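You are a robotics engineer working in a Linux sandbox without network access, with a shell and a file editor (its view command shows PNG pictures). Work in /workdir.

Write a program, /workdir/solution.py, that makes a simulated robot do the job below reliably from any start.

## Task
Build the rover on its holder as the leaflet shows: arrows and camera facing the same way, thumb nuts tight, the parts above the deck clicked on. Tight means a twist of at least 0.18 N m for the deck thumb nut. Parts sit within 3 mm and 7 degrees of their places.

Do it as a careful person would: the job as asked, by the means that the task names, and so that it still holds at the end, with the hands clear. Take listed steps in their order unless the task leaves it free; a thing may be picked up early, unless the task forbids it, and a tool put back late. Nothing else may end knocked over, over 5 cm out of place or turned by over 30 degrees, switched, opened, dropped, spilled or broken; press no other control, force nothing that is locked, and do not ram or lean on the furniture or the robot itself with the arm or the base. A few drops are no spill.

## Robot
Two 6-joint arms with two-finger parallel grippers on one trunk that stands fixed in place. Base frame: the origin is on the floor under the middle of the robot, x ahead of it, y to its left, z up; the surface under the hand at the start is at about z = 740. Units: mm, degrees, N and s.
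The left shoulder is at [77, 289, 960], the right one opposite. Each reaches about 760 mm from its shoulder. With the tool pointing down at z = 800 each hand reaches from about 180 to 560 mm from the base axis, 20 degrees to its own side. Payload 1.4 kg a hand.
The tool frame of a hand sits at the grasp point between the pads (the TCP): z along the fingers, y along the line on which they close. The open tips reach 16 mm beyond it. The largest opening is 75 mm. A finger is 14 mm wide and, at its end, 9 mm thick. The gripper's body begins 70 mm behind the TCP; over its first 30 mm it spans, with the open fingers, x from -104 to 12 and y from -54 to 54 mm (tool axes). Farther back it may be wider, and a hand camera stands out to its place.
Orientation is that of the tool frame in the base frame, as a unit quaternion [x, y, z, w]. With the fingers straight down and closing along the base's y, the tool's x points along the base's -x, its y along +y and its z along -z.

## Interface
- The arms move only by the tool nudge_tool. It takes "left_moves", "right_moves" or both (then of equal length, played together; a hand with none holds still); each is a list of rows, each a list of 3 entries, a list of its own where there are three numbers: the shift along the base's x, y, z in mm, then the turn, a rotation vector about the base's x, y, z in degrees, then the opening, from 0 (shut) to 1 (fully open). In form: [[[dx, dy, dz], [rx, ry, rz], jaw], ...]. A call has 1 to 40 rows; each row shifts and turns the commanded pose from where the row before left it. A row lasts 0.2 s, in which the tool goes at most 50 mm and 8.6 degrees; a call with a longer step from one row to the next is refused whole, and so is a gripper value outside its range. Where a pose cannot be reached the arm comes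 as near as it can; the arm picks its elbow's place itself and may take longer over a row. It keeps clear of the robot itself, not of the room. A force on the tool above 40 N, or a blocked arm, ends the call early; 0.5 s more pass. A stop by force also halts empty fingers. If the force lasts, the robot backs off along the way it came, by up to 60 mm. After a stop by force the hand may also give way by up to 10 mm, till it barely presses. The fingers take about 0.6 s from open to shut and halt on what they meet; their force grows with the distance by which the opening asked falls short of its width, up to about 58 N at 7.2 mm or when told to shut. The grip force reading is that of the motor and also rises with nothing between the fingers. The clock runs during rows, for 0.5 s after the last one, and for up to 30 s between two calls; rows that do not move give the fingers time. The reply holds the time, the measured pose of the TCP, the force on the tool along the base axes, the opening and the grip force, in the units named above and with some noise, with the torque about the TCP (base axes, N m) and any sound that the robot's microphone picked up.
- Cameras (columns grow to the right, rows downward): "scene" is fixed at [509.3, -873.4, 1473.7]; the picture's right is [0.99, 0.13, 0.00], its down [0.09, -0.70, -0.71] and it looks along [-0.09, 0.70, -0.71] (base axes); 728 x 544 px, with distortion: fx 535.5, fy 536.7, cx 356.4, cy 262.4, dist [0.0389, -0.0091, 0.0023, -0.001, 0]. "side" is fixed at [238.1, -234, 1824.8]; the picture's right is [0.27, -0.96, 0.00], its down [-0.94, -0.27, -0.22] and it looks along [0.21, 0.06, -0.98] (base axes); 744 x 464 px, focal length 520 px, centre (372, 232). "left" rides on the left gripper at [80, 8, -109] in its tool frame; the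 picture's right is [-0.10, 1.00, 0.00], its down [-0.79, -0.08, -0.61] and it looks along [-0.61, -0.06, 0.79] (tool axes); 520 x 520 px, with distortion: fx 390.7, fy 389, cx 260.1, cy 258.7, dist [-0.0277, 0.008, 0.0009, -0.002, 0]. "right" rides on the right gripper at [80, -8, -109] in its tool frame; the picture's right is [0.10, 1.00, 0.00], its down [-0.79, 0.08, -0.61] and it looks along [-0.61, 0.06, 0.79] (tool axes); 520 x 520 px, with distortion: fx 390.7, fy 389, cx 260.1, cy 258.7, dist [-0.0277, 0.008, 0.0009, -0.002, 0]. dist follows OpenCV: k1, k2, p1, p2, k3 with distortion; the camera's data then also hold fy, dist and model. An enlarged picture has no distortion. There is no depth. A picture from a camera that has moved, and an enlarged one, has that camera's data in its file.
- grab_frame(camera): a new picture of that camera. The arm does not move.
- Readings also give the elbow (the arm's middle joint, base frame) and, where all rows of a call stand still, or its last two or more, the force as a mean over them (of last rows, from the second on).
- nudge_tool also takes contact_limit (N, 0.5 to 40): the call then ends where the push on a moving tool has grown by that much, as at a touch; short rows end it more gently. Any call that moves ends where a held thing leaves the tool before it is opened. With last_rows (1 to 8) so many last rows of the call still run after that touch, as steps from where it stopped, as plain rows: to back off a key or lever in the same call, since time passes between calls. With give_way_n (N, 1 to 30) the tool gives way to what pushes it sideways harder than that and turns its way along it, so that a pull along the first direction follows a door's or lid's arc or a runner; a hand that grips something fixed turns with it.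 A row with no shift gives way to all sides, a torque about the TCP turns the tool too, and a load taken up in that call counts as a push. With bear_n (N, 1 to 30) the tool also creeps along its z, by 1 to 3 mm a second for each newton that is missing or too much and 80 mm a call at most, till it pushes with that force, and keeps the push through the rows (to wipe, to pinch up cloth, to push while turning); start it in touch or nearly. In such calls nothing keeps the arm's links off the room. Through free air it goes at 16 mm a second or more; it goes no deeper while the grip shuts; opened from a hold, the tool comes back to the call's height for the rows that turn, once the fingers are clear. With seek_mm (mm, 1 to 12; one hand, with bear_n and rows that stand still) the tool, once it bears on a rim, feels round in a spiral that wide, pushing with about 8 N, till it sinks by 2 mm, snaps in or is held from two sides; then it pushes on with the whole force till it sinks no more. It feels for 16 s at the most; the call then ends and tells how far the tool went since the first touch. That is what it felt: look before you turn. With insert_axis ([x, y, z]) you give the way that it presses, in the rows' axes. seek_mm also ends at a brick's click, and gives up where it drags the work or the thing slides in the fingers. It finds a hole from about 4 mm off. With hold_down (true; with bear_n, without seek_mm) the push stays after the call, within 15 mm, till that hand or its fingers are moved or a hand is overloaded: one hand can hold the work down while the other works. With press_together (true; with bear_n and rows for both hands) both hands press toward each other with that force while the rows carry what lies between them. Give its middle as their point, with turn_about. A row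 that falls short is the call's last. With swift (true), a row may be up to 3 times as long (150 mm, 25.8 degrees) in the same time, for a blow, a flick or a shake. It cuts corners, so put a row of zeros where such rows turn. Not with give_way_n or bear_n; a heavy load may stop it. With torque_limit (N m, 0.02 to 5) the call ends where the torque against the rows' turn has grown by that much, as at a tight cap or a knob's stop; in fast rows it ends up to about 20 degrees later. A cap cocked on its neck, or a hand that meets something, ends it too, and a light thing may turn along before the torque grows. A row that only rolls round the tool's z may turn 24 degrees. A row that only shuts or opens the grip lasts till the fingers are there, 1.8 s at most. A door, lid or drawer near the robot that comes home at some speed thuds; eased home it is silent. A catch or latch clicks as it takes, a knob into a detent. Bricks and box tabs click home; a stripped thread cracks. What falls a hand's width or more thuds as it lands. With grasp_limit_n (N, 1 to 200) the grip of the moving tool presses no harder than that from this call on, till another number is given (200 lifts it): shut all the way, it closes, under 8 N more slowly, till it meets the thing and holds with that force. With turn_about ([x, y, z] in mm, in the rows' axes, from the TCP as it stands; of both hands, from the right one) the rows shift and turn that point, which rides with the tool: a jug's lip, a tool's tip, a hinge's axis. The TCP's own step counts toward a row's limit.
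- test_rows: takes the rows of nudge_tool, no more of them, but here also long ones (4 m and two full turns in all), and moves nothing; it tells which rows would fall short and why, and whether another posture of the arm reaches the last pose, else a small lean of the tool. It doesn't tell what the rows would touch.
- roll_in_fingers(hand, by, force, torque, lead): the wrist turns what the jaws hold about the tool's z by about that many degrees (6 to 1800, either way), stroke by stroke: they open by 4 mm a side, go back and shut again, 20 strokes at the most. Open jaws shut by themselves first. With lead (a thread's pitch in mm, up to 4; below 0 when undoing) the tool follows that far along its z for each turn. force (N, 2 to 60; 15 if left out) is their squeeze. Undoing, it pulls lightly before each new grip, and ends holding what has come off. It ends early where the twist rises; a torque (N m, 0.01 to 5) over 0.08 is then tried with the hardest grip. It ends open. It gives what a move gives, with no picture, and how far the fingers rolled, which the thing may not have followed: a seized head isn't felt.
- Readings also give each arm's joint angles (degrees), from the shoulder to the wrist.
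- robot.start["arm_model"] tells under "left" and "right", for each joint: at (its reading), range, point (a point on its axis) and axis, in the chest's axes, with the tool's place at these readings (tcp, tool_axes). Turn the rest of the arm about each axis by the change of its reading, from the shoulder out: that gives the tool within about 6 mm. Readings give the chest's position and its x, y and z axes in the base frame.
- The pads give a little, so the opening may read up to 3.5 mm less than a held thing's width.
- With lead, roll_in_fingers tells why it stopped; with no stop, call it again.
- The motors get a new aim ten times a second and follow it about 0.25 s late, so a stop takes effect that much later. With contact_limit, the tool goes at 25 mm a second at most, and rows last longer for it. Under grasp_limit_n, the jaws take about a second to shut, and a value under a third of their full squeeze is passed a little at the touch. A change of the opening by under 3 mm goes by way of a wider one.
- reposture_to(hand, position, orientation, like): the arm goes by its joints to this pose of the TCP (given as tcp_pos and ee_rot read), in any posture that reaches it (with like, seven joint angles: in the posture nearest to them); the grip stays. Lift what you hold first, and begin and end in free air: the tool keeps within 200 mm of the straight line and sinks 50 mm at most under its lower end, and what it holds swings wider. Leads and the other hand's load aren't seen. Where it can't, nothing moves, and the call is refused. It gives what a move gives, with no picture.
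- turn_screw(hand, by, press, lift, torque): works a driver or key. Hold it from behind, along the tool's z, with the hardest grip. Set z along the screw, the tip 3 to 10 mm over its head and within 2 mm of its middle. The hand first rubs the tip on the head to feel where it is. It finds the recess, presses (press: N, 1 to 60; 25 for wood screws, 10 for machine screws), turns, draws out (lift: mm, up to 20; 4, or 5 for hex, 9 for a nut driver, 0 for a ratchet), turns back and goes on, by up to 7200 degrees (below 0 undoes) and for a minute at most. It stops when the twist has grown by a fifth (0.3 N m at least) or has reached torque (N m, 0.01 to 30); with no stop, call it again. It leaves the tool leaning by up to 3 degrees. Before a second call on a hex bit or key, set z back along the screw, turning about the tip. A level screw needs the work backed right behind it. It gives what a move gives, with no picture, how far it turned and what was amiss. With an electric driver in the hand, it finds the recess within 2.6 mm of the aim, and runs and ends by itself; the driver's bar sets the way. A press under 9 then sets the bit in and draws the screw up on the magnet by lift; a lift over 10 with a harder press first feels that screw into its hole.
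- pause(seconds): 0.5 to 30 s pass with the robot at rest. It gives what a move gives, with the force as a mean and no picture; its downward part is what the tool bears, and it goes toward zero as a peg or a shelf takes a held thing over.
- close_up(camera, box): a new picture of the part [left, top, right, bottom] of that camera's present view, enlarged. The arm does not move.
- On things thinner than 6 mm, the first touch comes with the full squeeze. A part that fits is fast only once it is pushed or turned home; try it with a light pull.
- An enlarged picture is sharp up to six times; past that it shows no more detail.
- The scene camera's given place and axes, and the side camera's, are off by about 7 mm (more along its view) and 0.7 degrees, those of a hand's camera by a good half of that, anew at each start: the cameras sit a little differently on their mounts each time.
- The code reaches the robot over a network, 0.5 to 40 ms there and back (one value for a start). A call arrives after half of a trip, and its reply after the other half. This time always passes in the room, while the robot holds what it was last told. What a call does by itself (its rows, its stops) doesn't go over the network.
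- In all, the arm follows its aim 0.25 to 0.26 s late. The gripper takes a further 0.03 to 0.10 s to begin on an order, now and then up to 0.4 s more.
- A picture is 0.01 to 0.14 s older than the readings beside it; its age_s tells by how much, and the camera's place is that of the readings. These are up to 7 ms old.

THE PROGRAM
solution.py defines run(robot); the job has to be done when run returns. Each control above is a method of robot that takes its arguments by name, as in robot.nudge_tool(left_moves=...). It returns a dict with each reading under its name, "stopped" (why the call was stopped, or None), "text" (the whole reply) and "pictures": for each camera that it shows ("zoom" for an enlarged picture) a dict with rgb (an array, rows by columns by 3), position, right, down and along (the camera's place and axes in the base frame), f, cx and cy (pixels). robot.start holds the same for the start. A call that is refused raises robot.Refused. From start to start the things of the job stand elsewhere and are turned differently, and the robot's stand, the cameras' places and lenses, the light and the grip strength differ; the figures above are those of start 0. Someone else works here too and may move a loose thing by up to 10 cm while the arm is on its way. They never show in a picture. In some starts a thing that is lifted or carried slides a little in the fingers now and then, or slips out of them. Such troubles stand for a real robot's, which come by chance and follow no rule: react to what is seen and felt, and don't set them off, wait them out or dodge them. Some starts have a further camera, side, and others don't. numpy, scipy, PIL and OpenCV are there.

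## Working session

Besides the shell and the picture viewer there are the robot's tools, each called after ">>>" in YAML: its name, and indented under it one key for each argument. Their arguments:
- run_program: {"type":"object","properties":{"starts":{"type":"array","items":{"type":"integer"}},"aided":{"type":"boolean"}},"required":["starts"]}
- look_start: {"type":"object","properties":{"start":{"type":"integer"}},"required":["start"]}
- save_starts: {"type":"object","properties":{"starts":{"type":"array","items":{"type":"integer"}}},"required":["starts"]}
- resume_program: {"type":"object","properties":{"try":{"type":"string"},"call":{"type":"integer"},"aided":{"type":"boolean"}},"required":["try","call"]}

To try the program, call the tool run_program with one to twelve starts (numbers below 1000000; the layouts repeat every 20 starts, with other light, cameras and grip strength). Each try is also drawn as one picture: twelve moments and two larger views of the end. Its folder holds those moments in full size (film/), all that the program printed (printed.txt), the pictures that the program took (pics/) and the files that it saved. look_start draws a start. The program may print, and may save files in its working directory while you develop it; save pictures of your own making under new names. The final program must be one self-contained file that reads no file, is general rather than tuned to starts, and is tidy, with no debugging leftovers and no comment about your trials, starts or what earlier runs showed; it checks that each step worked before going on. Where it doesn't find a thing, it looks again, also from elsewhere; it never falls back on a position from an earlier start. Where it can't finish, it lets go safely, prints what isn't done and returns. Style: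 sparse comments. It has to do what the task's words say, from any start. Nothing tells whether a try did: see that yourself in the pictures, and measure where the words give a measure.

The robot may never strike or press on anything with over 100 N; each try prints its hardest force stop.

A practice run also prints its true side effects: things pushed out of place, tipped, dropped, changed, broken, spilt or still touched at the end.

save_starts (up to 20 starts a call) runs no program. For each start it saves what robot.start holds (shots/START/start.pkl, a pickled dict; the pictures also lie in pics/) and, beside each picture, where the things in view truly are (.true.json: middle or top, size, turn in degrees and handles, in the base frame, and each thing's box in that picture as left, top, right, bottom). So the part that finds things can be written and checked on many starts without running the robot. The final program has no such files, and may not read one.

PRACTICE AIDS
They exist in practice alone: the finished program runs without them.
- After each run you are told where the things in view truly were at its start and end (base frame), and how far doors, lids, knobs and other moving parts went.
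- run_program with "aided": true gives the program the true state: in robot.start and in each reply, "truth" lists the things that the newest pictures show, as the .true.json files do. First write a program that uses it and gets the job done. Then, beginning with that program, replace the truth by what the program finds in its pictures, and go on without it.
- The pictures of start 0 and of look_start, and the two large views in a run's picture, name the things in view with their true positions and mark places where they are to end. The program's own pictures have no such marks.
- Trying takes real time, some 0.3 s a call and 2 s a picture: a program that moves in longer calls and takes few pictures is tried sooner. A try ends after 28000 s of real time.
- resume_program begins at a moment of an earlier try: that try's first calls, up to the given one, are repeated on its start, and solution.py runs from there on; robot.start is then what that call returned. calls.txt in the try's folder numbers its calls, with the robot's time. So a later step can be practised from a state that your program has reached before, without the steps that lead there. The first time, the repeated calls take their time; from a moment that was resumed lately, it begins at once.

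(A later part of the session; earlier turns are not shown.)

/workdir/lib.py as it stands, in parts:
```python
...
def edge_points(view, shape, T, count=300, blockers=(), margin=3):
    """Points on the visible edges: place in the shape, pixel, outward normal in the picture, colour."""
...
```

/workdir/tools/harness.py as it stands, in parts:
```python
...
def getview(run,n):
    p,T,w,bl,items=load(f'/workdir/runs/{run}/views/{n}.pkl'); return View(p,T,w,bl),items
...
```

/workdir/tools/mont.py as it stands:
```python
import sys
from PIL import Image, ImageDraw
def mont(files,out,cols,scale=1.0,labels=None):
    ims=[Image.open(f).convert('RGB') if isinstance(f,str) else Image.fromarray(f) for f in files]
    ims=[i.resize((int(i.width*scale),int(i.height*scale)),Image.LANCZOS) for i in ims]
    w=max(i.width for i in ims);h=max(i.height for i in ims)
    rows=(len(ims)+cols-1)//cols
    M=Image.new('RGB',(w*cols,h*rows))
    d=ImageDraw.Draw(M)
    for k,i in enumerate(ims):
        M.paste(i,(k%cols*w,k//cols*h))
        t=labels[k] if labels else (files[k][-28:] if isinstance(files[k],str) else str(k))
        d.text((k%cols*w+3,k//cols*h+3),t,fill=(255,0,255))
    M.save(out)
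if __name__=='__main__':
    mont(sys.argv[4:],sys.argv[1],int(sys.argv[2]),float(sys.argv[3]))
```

```bash
cd /workdir; cat src/65_seek.py; ./py dev/calls.py 046_start347 76 90 2>&1 | cut -c1-260; cat tools/zs.py
```

```text
# ---------------------------------------------------------------- finding things again

class Lost(Exception):
    """A part is not where it was thought to be."""

    def __init__(self, thing):
        super().__init__(f'a {thing.kind.name} is not where it was')
        self.thing = thing


class Seeker(Surveyor):
    @property
    def plate(self):
        return self.fitted.get((DECK, 0), self.chassis)

    def look(self, arm, point=None):
        """A view; for a point near the rover, the arm's place is corrected by where the view shows the rover."""
        shot = Shot(arm)
        view = shot.view()
        if point is None or norm((point - self.plate.middle)[:2]) > 190:
            return view
        seen = self.sight(view, self.plate, pose(point), 0.5)
        if seen is None:
            return view
        arm.drift = arm.drift + point - seen[:3, 3]
        return shot.view()

    def sight(self, view, base, goal, least=0.3):
        """The goal as this arm must reach for it, going by where the view shows its base."""
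        others = self.world.bodies(base.middle, 60, [base])
        prior = information(base.T, (3, 3, 2), (0.4, 0.4, 0.6), about=apply(inv(base.T), goal[:3, 3]))
        fit = refine(view, base.shape, base.T, prior, blockers=others, reaches=(12, 9, 6, 4, 3, 2.5), count=500)
        if fit.found < least + 0.15 and fit.seen > 0.05:
            T = slide(view, base.shape, [base.T], 9, others)[0]
            other = refine(view, base.shape, T, prior, base.T, others, (9, 6, 4, 3, 2.5), 500)
            fit = max(fit, other, key=lambda f: f.found)
        say('base', pose_twist(inv(goal) @ fit.T @ inv(base.T) @ goal), fit.found, fit.seen, view=view, item=(base.shape, fit.T))
        return fit.T @ inv(base.T) @ goal if fit.found > least and fit.seen > 0.05 else None

    def peer(self, point, distance, count):
        """Views of a point from some different sides."""
        for arm in sorted(self.arms, key=lambda a: norm(a.home[:3, 3] - point) - 150 * (a is self.active)):
            choices = arm.vantages(point, distance, slants=(10, 25, 40, 52), rise=13)
            choices = choices[arm.tool_at(choices)[:, 2, 3] > TABLE + 0.4 * distance]
            if len(choices) and len(choices := self.roomy(arm, choices)):
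                for q in spread(choices, count, arm.q):
                    self.travel(arm, q)
                    yield self.look(arm, point)
                return

    def check_rover(self):
        if all(self.sight(view, self.plate, self.plate.T) is None for view in self.peer(self.plate.middle, 300, 4)):
            raise Unfinished('the rover is no longer on its holder')

    def lose(self, thing):
        self.world.things.remove(thing)
        if clearance(thing.kind, thing.T) > 9 or thing.failures:
            self.dropped.add(thing.kind)
        return Lost(thing)

    def may_topple(self, kind):
        return kind in self.dropped or kind not in (NUT, BOARD)

    def locate(self, arm, thing):
        """Look at a thing and at its neighbours."""
        world, view = self.world, self.look(arm, thing.middle)
        fit = world.refit(view, thing, 16)
        if not confirming(fit) and (fit.seen > 0.25 or fit.wooden > 0.7):
            floor = TABLE + max(clearance(thing.kind, grounded(thing.kind, thing.T)), 0)
            others = world.bodies(thing.middle, 130, [thing])
            other = search(view, thing.kind, thing.middle, 30, others, self.may_topple(thing.kind) or thing.failures, floor)
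            say('search', other.found, other.match, other.seen, view=view, item=(thing.shape, other.T))
            if convincing(other):
                thing.T = other.T
            elif fit.seen > 0.45 or fit.wooden > 0.7 or thing.misses:
                raise self.lose(thing)
        world.review(view, [t for t in world.near(thing.middle, 70, [thing]) if t.loose or t.kind is REST])

    def find_lens(self, thing):
        """The camera looks much alike from front and back: view it from several sides until one way round clearly wins."""
        poses, others, lead = [thing.T, thing.T @ flat(0, 0, 0, 180)], self.world.bodies(thing.middle, 110, [thing]), 0
        for view in self.peer(thing.middle, 230, 5):
            fits = [settle(view, CAMERA, slide(view, thing.shape, [grounded(CAMERA, T)], 14, others)[0], others) for T in poses]
            lead += (fits[0].score - fits[1].score) * any(map(confirming, fits))
            say('lens', fits[0].score, fits[1].score, view=view, item=(thing.shape, fits[0].T))
            if abs(lead) > 0.25:
                break
        thing.T = poses[int(lead < 0)]

    def hunting_views(self, kind, last):
        """Views of ever less likely places for a missing part."""
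        if last is not None:
            yield from self.peer(np.r_[last[:2], TABLE], 340, 3)
        for shift in (-10, 8):
            doubts = [spot for spot in self.world.doubts if spot[2][kind.colour] > 0.12]
            for place, _, _ in sorted(doubts, key=lambda spot: -spot[2][kind.colour])[:5]:
                yield from self.peer(np.r_[place, TABLE], 240, 1)
            for arm in self.arms:
                yield from (shot.view() for shot in self.sweep(arm, shift))
            for way in range(shift, 360 + shift, 60):
                yield from self.peer(apply(self.chassis.T, spin(2, way) @ [110, 0, -28]), 280, 1)

    def hunt(self, kind, count, last=None):
        """Look round until so many loose parts of the kind are known; tells whether they are."""
        world, views = self.world, []
        for view in self.hunting_views(kind, last):
            views.append(view)
            say('hunt', kind.name, view=view)
            world.review(view, [t for t in world.near(view.T[:3, 3], 400) if t.loose], [kind] * self.may_topple(kind))
            if kind is DECK:
                world.find_plate(views[-3:], DECK)
            elif kind in self.dropped and len(world.loose(kind)) < count:
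                world.notice_aloft(view, kind, self.plate)
            if len(world.loose(kind)) >= count:
                return True
        return False


77 nudge_tool right 1 [0. 0. 0.] 156.8 [646.9, -64.7, 784.2] [ 15.6  76.6  34.   34.8  56.8 -38.8] [-0.9, -0.7, 1.3] 25.4 
78 nudge_tool right 1 [0. 0. 0.] 158.3 [647.9, -64.3, 784.5] [ 15.7  76.7  33.8  34.6  56.7 -38.8] [4.0, -0.4, 3.7] 24.8 
79 nudge_tool right 7 [ 3.6 -1.  43.1] 160.3 [649.3, -65.0, 823.3] [ 15.5  75.   28.5  41.2  56.7 -38.8] [-5.1, -1.8, 0.2] 24.8 
80 nudge_tool right 19 [-297.4  154.5   -9.4] 164.7 [351.6, 92.5, 816.0] [ 54.7  32.1 113.4 -10.9  96.2   9.1] [0.5, -0.3, 1.5] 24.7 
82 nudge_tool right 10 [ -1.9  -1.2 -34.5] 167.4 [357.0, 101.8, 799.0] [ 54.7  35.9 114.5 -19.2  95.9   9. ] [-1.3, -2.3, 6.6] 16.8 
83 nudge_tool right 14 [ -74.9 -113.8  117.9] 170.8 [273.9, -21.3, 885.3] [ 62.7   1.8 132.5  11.  103.8 -31.9] [2.2, 2.6, -0.6] 16.8 
85 nudge_tool right 19 [101.1 126.5  57.4] 177.1 [372.7, 102.0, 955.6] [ 60.8  54.   34.5  86.2 102.  -97.1] [-2.0, -3.5, -0.8] 16.7 
87 reposture_to right 0  181.0 [373.0, 102.0, 955.4] [ 60.8  54.1  34.4  86.2 102.  -97.1] [-1.4, -2.2, -1.2] 16.7 
88 nudge_tool right 32 [  71.   -58.1 -129.7] 188.0 [444.5, 45.3, 829.0] [39.1 64.9 38.8 70.7 94.7 63.8] [-2.5, -1.9, 1.2] 59.4 heard: thud, thud, thud
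90 nudge_tool right 31 [ 9.5  8.1 20. ] 195.7 [455.2, 44.6, 823.4] [  44.9   59.1   51.8   66.5   87.9 -110.3] [4.4, 3.7, -0.3] 59.4 
# zs.py run:n[:k] ... zoomed overlays of the k-th item (default all) around the first item
from harness import *
from dv import mont
def crop(run,n,k=None,px=390,plain=False):
    v,items=getview(run,n); its=[i for _,i in items if i]; its=its if k is None else [its[k]]
    if its:
        sh,T=its[0]; c=v.project(apply(T,sh.centre)); h=np.clip(1.25*sh.radius*v.scale(apply(T,sh.centre)),40,260)
    else: c=np.array([260,260.]); h=260
    s=px/(2*h); M=np.array([[s,0,px/2-s*c[0]],[0,s,px/2-s*c[1]]]); im=cv2.warpAffine(v.rgb,M,(px,px),flags=cv2.INTER_CUBIC)
    im=(255*(im/255)**.75).astype('u1')
    for sh,T in [] if plain else its:
        for p in edge_points(v,sh,T,500)[1]*s+M[:,2]: cv2.circle(im,tuple(p.round().astype(int).tolist()),1,(255,0,255),-1 if px>450 else 0) if 0 else im.__setitem__((int(np.clip(round(p[1]),0,px-1)),int(np.clip(round(p[0]),0,px-1))),(255,0,255))
    return im
if __name__=='__main__':
    ims=[];lab=[];px=int(os.environ.get('S',390))
    for a in sys.argv[1:]:
        w=a.split(':'); run=w[0] if '_' in w[0] else sorted(d for d in os.listdir('runs') if d.endswith('_start'+w[0]))[-1]
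        ims.append(crop(run,w[1],int(w[2]) if len(w)>2 and w[2]!='p' else None,px,w[-1]=='p')); lab.append(a)
    mont(ims,'v/a.png',min(len(ims),1600//px),labels=lab)
```

```bash
cd /workdir; S=390 ./py tools/zs.py 347:76 347:81 347:84 347:86 347:89 347:91 347:783 347:786; ls runs/046_start347/film | head -20; ls runs/046_start347/*.png runs/046*png 2>/dev/null
```

```text
00_0s.png
01_86s.png
02_152s.png
03_304s.png
04_586s.png
05_813s.png
06_1123s.png
07_1399s.png
08_1925s.png
09_2644s.png
10_2931s.png
11_3338s.png
runs/046_start347/film.pngTraceback (most recent call last):
  File "/workdir/tools/zs.py", line 18, in <module>
    ims.append(crop(run,w[1],int(w[2]) if len(w)>2 and w[2]!='p' else None,px,w[-1]=='p')); lab.append(a)
               ~~~~^^^^^^^^^^^^^^^^^^^^^^^^^^^^^^^^^^^^^^^^^^^^^^^^^^^^^^^^^^^^^^^^^^^^^^
  File "/workdir/tools/zs.py", line 5, in crop
    v,items=getview(run,n); its=[i for _,i in items if i]; its=its if k is None else [its[k]]
            ~~~~~~~^^^^^^^
  File "/workdir/tools/harness.py", line 47, in getview
    p,T,w,bl,items=load(f'/workdir/runs/{run}/views/{n}.pkl'); return View(p,T,w,bl),items
                   ~~~~^^^^^^^^^^^^^^^^^^^^^^^^^^^^^^^^^^^^^^
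  File "/workdir/tools/harness.py", line 17, in load
    return U(open(f,'rb')).load()
             ~~~~^^^^^^^^
FileNotFoundError: [Errno 2] No such file or directory: '/workdir/runs/046_start347/views/783.pkl'
```

View /workdir/v/a.png

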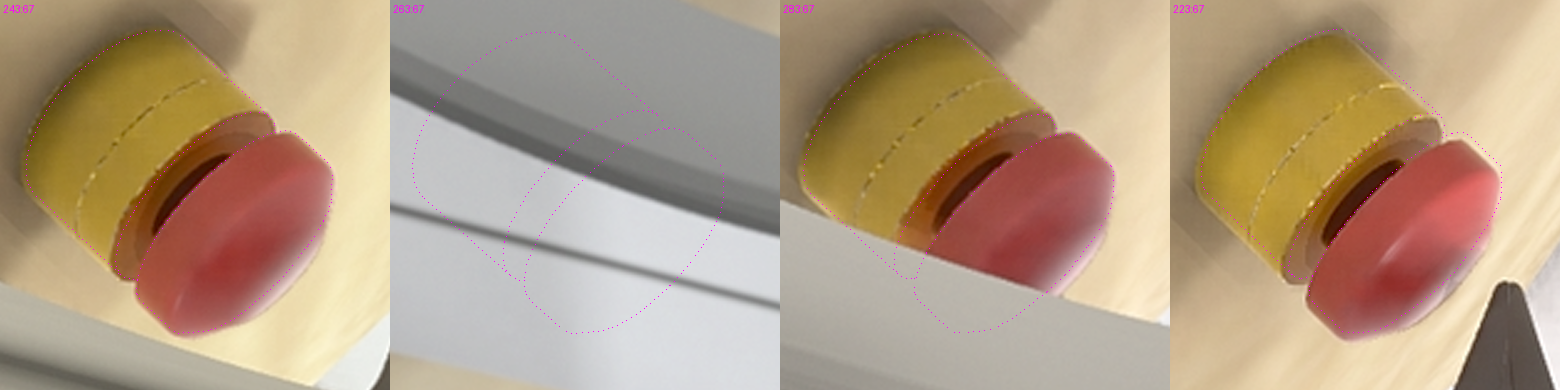

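```bash
cd /workdir; S=390 ./py tools/zs.py 347:76 347:81 347:84:6 347:86:4 347:89 347:91; grep -n "camera" runs/046_start347/say.txt | sed -n 8,60p | cut -c1-200
```

```text
46:86 noticed camera [405.9 97.4 799.2] [-0.2 0.1 -1.0] 0.59 0.99
53:89 refit camera [-9.8 5.6 3.9 -7.2 -2.5 0.5] 0.03 0.00 1.00
54:89 gone camera [404.9 91.9 776.9]
460:749 hunt camera
462:753 hunt camera
463:753 aloft camera [355.1 -210.3 836.5] [-1.0 0.3 0.1] 0.49 0.61 0.69
464:753 aloft camera [494.0 -141.0 817.1] [0.1 0.0 1.0] 0.40 0.24 0.55
466:755 hunt camera
467:755 aloft camera [371.5 -36.7 794.4] [-0.1 -0.0 1.0] 0.40 0.58 1.00
468:755 aloft camera [519.3 -97.7 836.7] [0.0 -0.0 1.0] 0.81 0.34 0.12
470:757 hunt camera
471:757 aloft camera [368.1 -40.3 806.3] [-0.2 -0.1 1.0] 0.48 0.67 0.89
473:759 hunt camera
474:773 hunt camera
475:773 noticed camera [705.2 475.3 764.5] [-1.0 -0.1 -0.2] 0.59 0.80
476:773 noticed camera [518.3 491.6 752.5] [1.0 -0.1 0.2] 0.62 0.75
482:784 == camera [540.4 488.0 757.8] left seat None 6.65 14.50 0.00 1746.30 False
483:786 refit camera [-13.5 -2.8 -7.4 3.6 1.2 0.6] 0.47 1.00 1.00
485:786 LOST camera [540.4 488.0 757.8]
491:797 == camera [682.9 478.0 759.9] left seat None 8.65 34.89 22.50 1772.50 False
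492:799 refit camera [3.1 -1.7 34.4 3.3 -18.9 7.8] 0.34 0.77 1.00
494:799 LOST camera [682.9 478.0 759.9]
495:801 hunt camera
496:803 hunt camera
497:805 hunt camera
499:810 hunt camera
500:810 aloft camera [348.6 -211.6 850.3] [1.0 -0.1 0.0] 0.48 0.51 0.63
501:810 aloft camera [495.3 -141.5 817.4] [0.1 0.0 1.0] 0.41 0.23 0.54
503:812 hunt camera
504:812 aloft camera [371.9 -47.7 798.4] [-0.1 0.1 1.0] 0.46 0.70 0.76
506:814 hunt camera
507:828 hunt camera
508:828 hunt camera
509:828 aloft camera [508.9 -69.4 883.6] [-0.1 -0.0 -1.0] 0.60 0.57 0.06
510:828 hunt camera
511:828 aloft camera [474.8 -31.2 838.4] [0.1 0.1 1.0] 0.93 0.97 0.07
512:828 hunt camera
513:828 aloft camera [375.3 -8.0 838.1] [0.0 0.5 0.9] 0.44 0.75 1.00
514:828 aloft camera [376.8 -172.0 808.7] [0.0 0.1 1.0] 0.21 0.20 1.00
515:828 aloft camera [505.8 -68.2 812.3] [0.2 0.1 1.0] 0.31 0.16 0.87
516:828 aloft camera [464.0 -19.4 834.7] [-0.1 0.0 1.0] 0.32 0.42 1.00
517:828 hunt camera
518:828 aloft camera [518.8 -59.0 814.7] [0.4 0.4 0.8] 0.78 0.41 0.18
519:828 hunt camera
520:828 noticed camera [575.4 489.9 742.5] [-0.9 0.2 0.3] 0.62 0.93
521:828 noticed camera [661.3 481.5 753.7] [-1.0 0.3 -0.1] 0.59 0.93
527:839 == camera [597.5 487.9 748.3] left seat None 9.05 21.83 3.75 1879.50 False
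528:841 refit camera [9.8 -1.6 -0.3 -0.7 10.6 -6.9] 0.49 0.99 1.00
530:841 LOST camera [597.5 487.9 748.3]
536:852 == drag camera [684.2 481.3 752.4] left [-13.8 70.6 46.9 36.4 86.0 -102.3] [-77.3 -20.7 0.0] 1907.30
537:854 refit camera [3.5 5.8 1.8 -0.5 -9.6 -12.5] 0.31 0.72 1.00
539:854 LOST camera [684.2 481.3 752.4]
540:856 hunt cameraTraceback (most recent call last):
  File "/workdir/tools/zs.py", line 18, in <module>
    ims.append(crop(run,w[1],int(w[2]) if len(w)>2 and w[2]!='p' else None,px,w[-1]=='p')); lab.append(a)
               ~~~~^^^^^^^^^^^^^^^^^^^^^^^^^^^^^^^^^^^^^^^^^^^^^^^^^^^^^^^^^^^^^^^^^^^^^^
  File "/workdir/tools/zs.py", line 5, in crop
    v,items=getview(run,n); its=[i for _,i in items if i]; its=its if k is None else [its[k]]
                                                                                      ~~~^^^
IndexError: list index out of range
```

View /workdir/v/a.png

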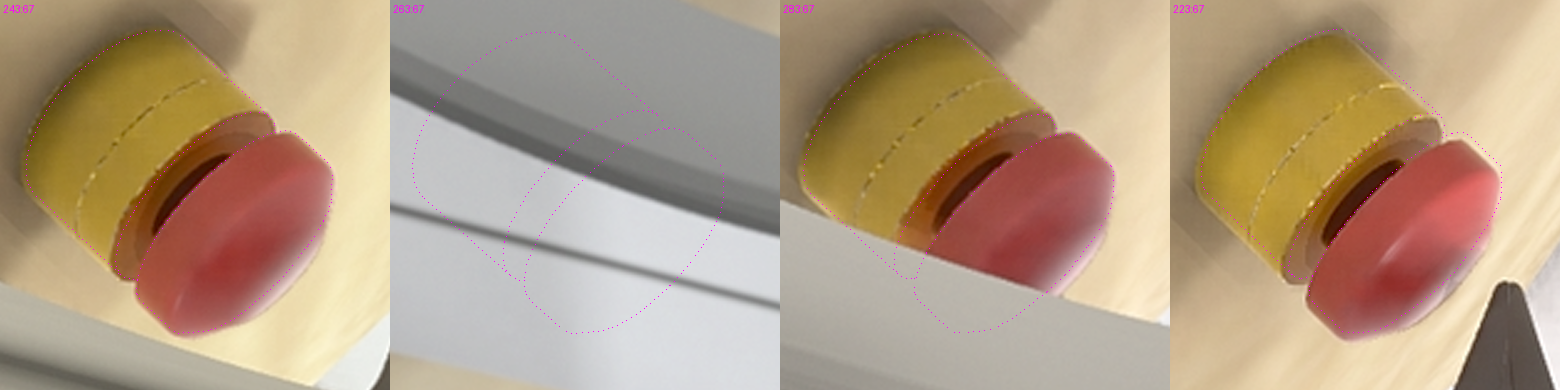

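```bash
cd /workdir; rm v/a.png; cat > dev/full.py <<'E'
from harness import *
from dv import mont
ims=[];lab=[]
for a in sys.argv[1:]:
    w=a.split(':'); run=sorted(d for d in os.listdir('runs') if d.endswith('_start'+w[0]))[-1]
    v,items=getview(run,w[1]); im=v.rgb.copy()
    for _,i in items:
        if i:
            for p in edge_points(v,i[0],i[1],300)[1]:
                x,y=p.round().astype(int)
                if 0<=x<im.shape[1] and 0<=y<im.shape[0]: im[y,x]=(255,0,255)
    ims.append(im); lab.append(a)
mont(ims,'v/a.png',3,labels=lab)
E
./py dev/full.py 347:76 347:81 347:84 347:86 347:89 347:773
```

```text
(no output)
```

View /workdir/v/a.png

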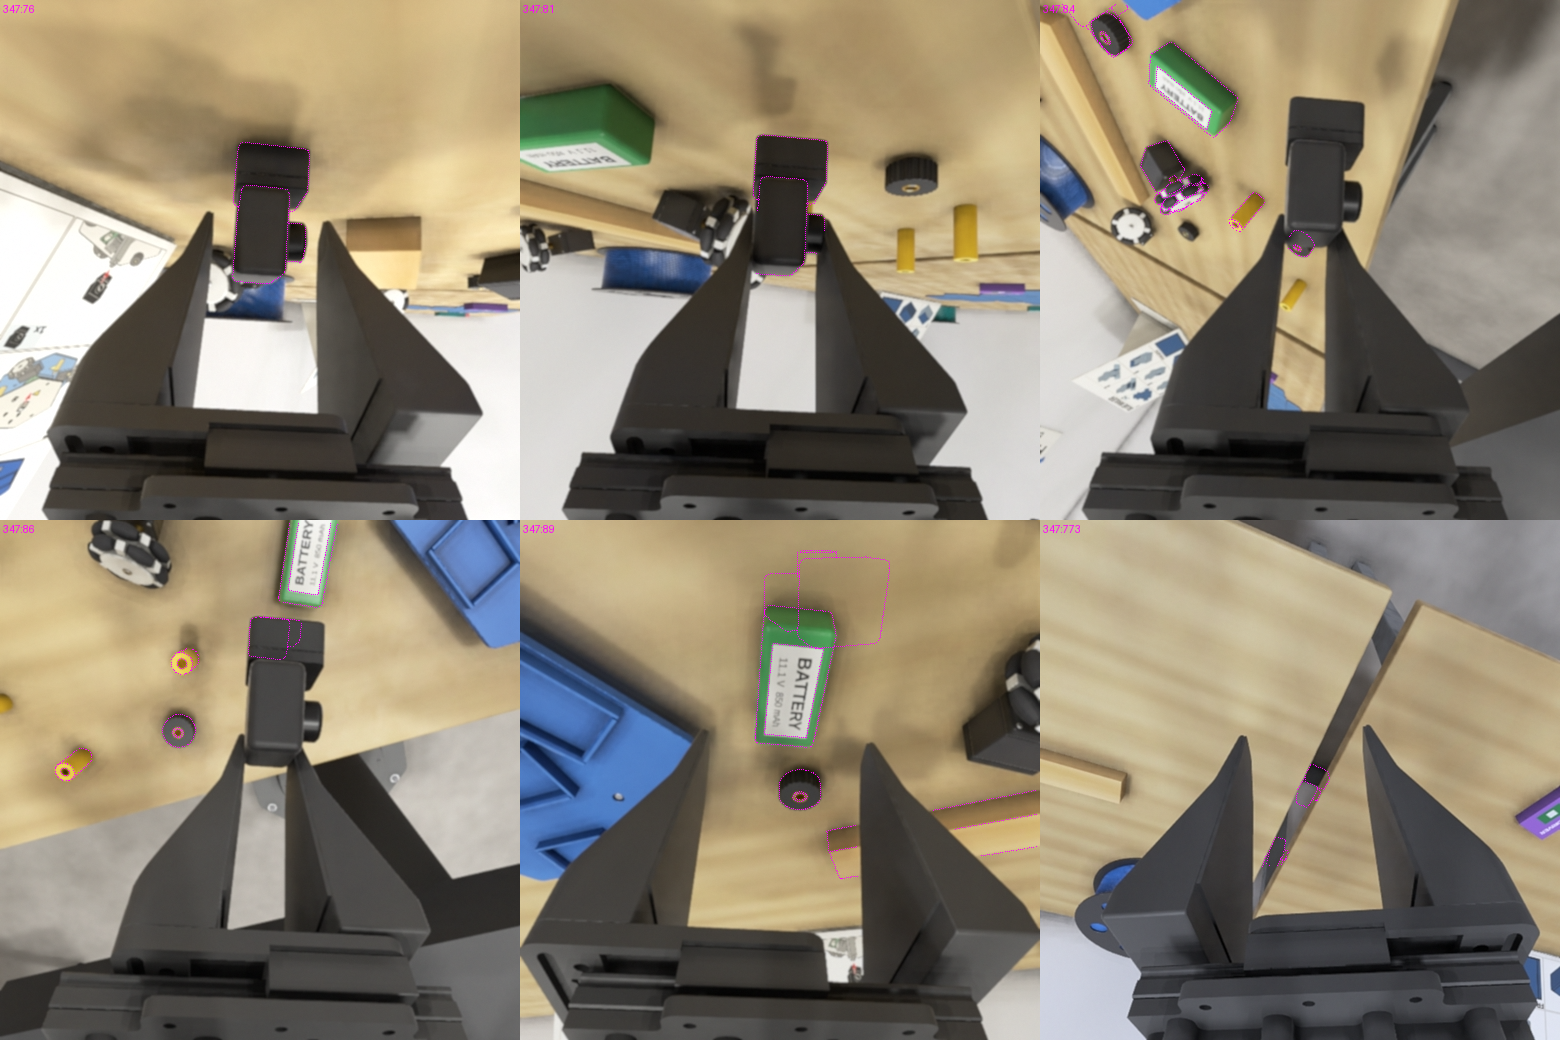

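```bash
cd /workdir; cat src/75_fit_in.py src/55_steps.py
```

```text
# ---------------------------------------------------------------- fitting parts

TIGHT = 0.34


class Fitter(Handler):
    def rehearse(self, step, base, move):
        """Sight the base from where the hand will hold a part that hides it."""
        arm = move.arm
        self.travel(arm, arm.nearest_joints(shifted(move.goal @ move.grasp, step.hover * UP)[None])[0])
        goal = self.sight(self.look(arm), base, move.goal)
        if goal is not None:
            move.end = step.site(self.world, move.thing, goal, favoured=goal @ move.grasp)

    def goal_in(self, view, base):
        return self.move.goal if self.held.kind is DECK else self.sight(view, base, self.move.goal)

    def line_up(self, step, base):
        """Hold the thing over its seat and measure both; gives the goal, or None if this grasp will not do."""
        arm, thing, move = self.active, self.held, self.move
        for _ in range(3):
            if not close(thing.T, shifted(move.goal, step.hover * UP), 9, 4):
                self.carry(shifted(move.goal, step.hover * UP))
            view = self.look(arm)
            if not self.measure_hold(view):
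                return None
            site = step.site(self.world, thing, move.end.T, favoured=move.goal @ inv(self.hold), grasps=self.as_held())
            if move.end_at(site, 0, inv(self.hold)) == np.inf:
                return None
            if close(thing.T, shifted(move.goal, step.hover * UP), 12, 9):
                return self.goal_in(view, base)
        return None

    def gauge(self, step, goal):
        """Set the held thing down beside its hole: the height at which it stops tells how far from the camera it really is."""
        arm, site = self.active, self.move.end
        sides = pose(goal[:3, 3] + np.outer([5.5, -5.5], arm.tool[:3, 1] * [1, 1, 0]), goal[:3, :3])
        tools = shifted(sides, step.depth * UP) @ inv(self.hold)
        beside = sides[np.argmax(hand_room(tools, self.move.width, site.fine, site.coarse))]
        for heights in ([10, -9], [-17])[:1 + (step.depth > 20)]:
            error = step.depth - 0.3 - self.lower(beside, np.add(step.depth, heights), 25)[2]
            sight = unit(self.held.T[:3, 3] - (arm.tool @ arm.camera)[:3, 3])
            say('gauge', error, sight)
            if error < -heights[-1] - 3.3:
                self.hold = inv(arm.tool) @ shifted(self.held.T, (error > -6) * error * sight * sight[2] / (sight[2] ** 2 + 0.05))
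                break
        self.lower(beside, [step.depth + 14], 50)

    def insert(self, step, base):
        """Put the held thing into its seat and make it fast; tells whether that worked."""
        for count in range(5):
            goal = self.line_up(step, base)
            if goal is None:
                return False
            self.active.sound = None
            if step.gauged:
                self.gauge(step, goal)
            if step.kind is BUTTON:
                goal = shifted(goal, spin(2, 137 * count)[:, 0] * min(0.4 * count, 1))
            off = self.lower(goal, (step.depth + 10, step.depth - 7), 25)
            entered = off[2] < step.entered and norm(off[:2]) < 4.5 or step.kind is BUTTON
            if not entered and off[2] < step.depth + 7:
                entered = self.feel_for_hole(goal, step.entered if step.gauged else off[2] - 3, 137 * count) or step.kind is NUT
            if entered and self.make_fast(step, base, goal):
                return True
            self.withdraw(step, goal)
        return False

    def make_fast(self, step, base, goal):
        if step.kind is BUTTON:
            return self.twist_on(step, base, goal)
        return self.screw(self.below(goal)) if step.kind is NUT else self.press_home(step, base, self.below(goal))

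    def below(self, goal):
        """The goal, shifted to right under the held thing."""
        return pose(np.r_[self.held.T[:2, 3], goal[2, 3]], goal[:3, :3])

    def withdraw(self, step, goal):
        """Lift the held thing off its seat, a little at a time; if it sticks, leave it there rather than lift the rover."""
        thing = self.held
        while thing.T[2, 3] < goal[2, 3] + step.depth + 3:
            start = self.active.tool
            if self.bears_pull() and self.bears_pull():
                self.active.glide([start], 20)
                self.let_go()
                raise Lost(thing)
        self.active.relax()
        self.lower(pose(np.r_[thing.T[:2, 3], goal[2, 3]], thing.T[:3, :3]), [step.hover], 60)

    def feel_for_hole(self, goal, height, heading=0):
        """Slide the held thing round in a widening spiral; tells whether it sank below the height or was caught."""
        arm, thing = self.active, self.held
        rim, places = thing.T[2, 3], []
        for turns in np.arange(0, 4, 0.5)[:, None] + np.linspace(0, 0.5, 7)[1:]:
            points = np.r_[goal[:2, 3], rim] + spin(2, heading - 360 * turns)[:, :, 0] * (0.4 + turns[:, None])
            arm.rub(pose(points, goal[:3, :3]) @ inv(self.hold), points[0], 3.0, min(0.15 + 0.1 * turns[0], 0.4))
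            self.check_grip()
            places.append(thing.T[:2, 3])
            say('   rub', thing.T[:3, 3] - goal[:3, 3], points[-1] - goal[:3, 3])
            if thing.T[2, 3] < goal[2, 3] + height or turns[0] > 1.2 and norm(np.diff(places[-3:], axis=0)).max() < 1.7:
                return True
        return False

    def press_home(self, step, base, goal):
        """Guide the entered thing down and press it in; on the deck it must click."""
        arm, thing = self.active, self.held
        for height in (step.depth - 22, -1):
            if -2 < height < thing.T[2, 3] - goal[2, 3] - 4:
                off = self.lower(goal, [height], 35)
                if off[2] > height + 5.5 and self.feel_for_hole(goal, off[2] - 3):
                    off = self.lower(goal, [height], 35)
                if off[2] > height + 5.5 or norm(off[:2]) > 4.5:
                    return False
        if step.base is CHASSIS:
            arm.push(-4 * UP, goal[:3, 3])
            self.check_grip()
            return self.seated(base)
        return self.click_on(goal) or self.bears_pull() and self.seated(base)

    def click_on(self, goal):
        """Push ever harder until this part has snapped on, and with it whatever has popped off below it."""
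        arm = self.active
        for force in (7, 12, 17, 17):
            if not self.all_clicked():
                arm.push(-force * UP, goal[:3, 3])
                self.check_grip()
            arm.relax(LIGHT)
            if self.all_clicked():
                break
        return arm.clicked

    def all_clicked(self):
        """Tells whether more snaps than pops were heard since the last part was fitted, and a snap last."""
        return self.active.clicked and sum(arm.clicks for arm in self.arms) > 0

    def bears_pull(self):
        arm = self.active
        arm.relax()
        before = arm.tool[2, 3]
        arm.glide([shifted(arm.tool, 7 * UP)], 20)
        self.check_grip()
        fast = arm.tool[2, 3] - before < 4.3 or arm.force[2] < -5
        say('pull', arm.tool[2, 3] - before, arm.force[2])
        arm.relax()
        return fast

    def seated(self, base):
        view = self.look(self.active)
        self.measure_hold(view)
        goal = self.goal_in(view, base)
        off = pose_twist(inv(self.move.goal if goal is None else goal) @ self.held.T)
        say('seated', off)
        if self.held.kind is SPACER:
            return norm(off[:2]) < 6 and off[2] < 5
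        return norm(off[:2]) < 6 and off[2] < 4 and norm(off[3:5]) < 4

    def arc(self, goal, grasp):
        """Joint angles for the longest clockwise turn about the goal's axis, in steps of 3 degrees."""
        arm, site = self.active, self.move.end
        tools = goal @ pose(R=spin(2, np.arange(240, -241, -3.0))) @ grasp
        q = arm.joints_for(tools)
        room = hand_room(tools, self.move.width + 12, site.fine, site.coarse)
        ends = np.r_[-1, np.nonzero((leeway(q) < 3) | (q[:, 2] < SUPPLE - 3) | (room < min(1, room[80] - 0.5)))[0], len(q)]
        return q[ends[ends < 80].max() + 1:ends[ends > 80].min()]

    def ahead(self, arc):
        """What is left of an arc."""
        return arc[np.argmin(np.abs(arc[:, 5] - self.active.q[5])) + 1:]

    def twist_on(self, step, base, goal):
        """Turn the button on its peg until its square socket sinks over that; where it catches, ease off and push."""
        arm, thing, pull = self.active, self.held, np.zeros(3)
        for turn in range(0, 101, 5):
            aim = shifted(goal, pull) @ flat(0, 0, 0, -turn)
            if leeway(arm.joints_for(aim @ inv(self.hold))) < 1:
                break
            off = self.lower(aim, [-2], 25)
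            pull[:2] = np.clip(0.9 * pull[:2] - 0.5 * (thing.T - goal)[:2, 3], -5, 5)
            say('   off', (thing.T - goal)[:3, 3])
            wedged = off[5] > 1.3 and turn > 0
            if off[2] > step.entered and (wedged or off[2] < step.depth - 2.6):
                arm.push(-8 * UP, goal[:3, 3], arm.joints_for(thing.T @ flat(0, 0, 0, 3 * wedged) @ inv(self.hold), arm.strain()))
                self.check_grip()
                say('eased', thing.T[2, 3] - goal[2, 3])
            if thing.T[2, 3] < goal[2, 3] + step.entered:
                return self.press_home(step, base, self.below(goal @ flat(0, 0, 0, yaw_of(inv(goal) @ thing.T))))
            if off[5] > 3:
                break
        return False

    def screw(self, goal):
        """Start the nut on its thread, then run it down stroke by stroke and tighten it."""
        arm, move, fresh = self.active, self.move, self.move.start.T[2, 3] < goal[2, 3] - 10
        stroke = arm.paced(self.ahead(self.arc(self.held.T, inv(self.hold))), 90)
        arm.follow(stroke, 2, joint_torques(arm.side, stroke, -3.5 * UP, goal[:3, 3]), torque_limit=0.2)
        self.check_grip()
        say('started', self.held.T[:3, 3] - goal[:3, 3], len(stroke))
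        if not self.bears_pull():
            return False
        goal = self.below(goal)
        self.held.T, turned, free_run = goal, 0, 1500 * fresh
        arc = self.arc(shifted(goal, 2 * UP), move.grasp)
        while turned < 3600:
            self.open_hand()
            arm.refresh(250)
            arm.go(arc[len(arc) - len(self.ahead(arc)) - 1::-1], 100)
            arm.set_jaw(0)
            say('regrip', arm.gap - move.width, turned, (arm.tool @ inv(move.grasp))[:3, 3] - goal[:3, 3])
            if abs(arm.gap - move.width) > 5:
                self.let_go()
                raise self.lose(move.thing)
            turned += 3 * len(arc)
            speed, limit = (100, 0.2) if turned < free_run else (65, 0.13)
            while len(self.ahead(arc)) > 2 and not arm.go(self.ahead(arc), speed, torque_limit=limit):
                if self.tighten(arc):
                    return True
            say('stroke', 100 * arm.torque)
        raise Unfinished('a thumb nut did not get tight')

    def tighten(self, arc):
        """Turn on in small steps while the nut resists; tells whether it is tight."""
        arm = self.active
        for count, q in enumerate(self.ahead(arc)):
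            arm.follow([q], hold=3)
            say('tighten', arm.q[5], arm.aim[5] - arm.q[5], 100 * arm.torque, arm.gap)
            if arm.torque[2] > TIGHT:
                return True
            if count > 2 and arm.torque[2] < 0.12:
                break
        return False


# ---------------------------------------------------------------- the leaflet's steps

class Step:
    """Where the parts of a kind sit on their base, how deep they go in, and how far they have sunk once they are surely in."""

    def __init__(self, kind, base, seats, depth, drop=3.5, **limits):
        self.kind, self.base, self.seats, self.depth, self.entered = kind, base, seats, depth, depth - drop
        self.hover, self.limits = depth + 22, {'steepest': 50, 'ease': 32, 'care': 1.4, **limits}
        self.gauged = kind not in (BATTERY, DRIVE, DECK)

    def site(self, world, thing, T, **options):
        return Site(world, thing, T, [(self.depth + 12) * UP], **self.limits, **options)


STEPS = [
    Step(BATTERY, CHASSIS, [flat(0, -3.9, 0)], 8),
    Step(DRIVE, CHASSIS, [flat(0, 0, 0, 120 * k) @ flat(0, 72.2, 0) for k in range(3)], 7.6),
    Step(SPACER, CHASSIS, [pose(at) for at in STUDS], STUD_TOP, ease=21),
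    Step(DECK, CHASSIS, [flat(0, 0, DECK_TOP)], 13.3, 4.8, ease=20),
    Step(NUT, DECK, [pose(at) for at in STUDS], 9.3, 2, ease=22, least_bend=SUPPLE, turning=True),
    Step(BUTTON, DECK, [flat(*BUTTON_PEG, 0)], 10, 5.5, ease=22, least_bend=SUPPLE, turning=True),
    Step(BOARD, DECK, [flat(0, 52, 4)], 7),
    Step(MAST, DECK, [flat(*MAST_PEG, 0)], 23),
    Step(CAMERA, MAST, [flat(0, 0, 86.2)], 9),
]


def choose(world, arms, step, things, seats, rover):
    """The next Move toward filling one of the seats, and the seat's number if it ends there."""
    starts = {thing: Site(world, thing, thing.T, way_out(world, thing)) for thing in things}
    ends = {(thing, k): step.site(world, thing, T) for thing in things for k, T in seats.items()}
    best, limit = (None, None), np.inf
    for (thing, k), end in ends.items():
        move = best_move(arms, starts[thing], end, limit)
        if move:
            best, limit = (move, k), move.cost
    for thing in sorted(things, key=lambda t: min(starts[t].effort(arm).min() for arm in arms)):
        if limit < 2.2:
            break
        k = min(seats, key=lambda k: min(ends[thing, k].effort(arm).min() for arm in arms))
        move = staged_move(world, arms, thing, starts[thing], ends[thing, k], rover)
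        if move and move.cost + 0.6 < limit:
            return move, None
    return best


def half_done(world, arms, step, things, seats):
    """A Move for a part that already lies on one of the seats, and that seat's number."""
    for thing, (k, seat) in itertools.product(things, seats.items()):
        offs = pose_twist(inv(seat) @ thing.T @ step.kind.twins)
        if np.any((norm(offs[:, :2]) < 6) & (offs[:, 2] > -6) & (offs[:, 2] < step.depth + 6) & (norm(offs[:, 3:]) < 15)):
            return best_move(arms, step.site(world, thing, thing.T), step.site(world, thing, seat)), k
    return None, None
```

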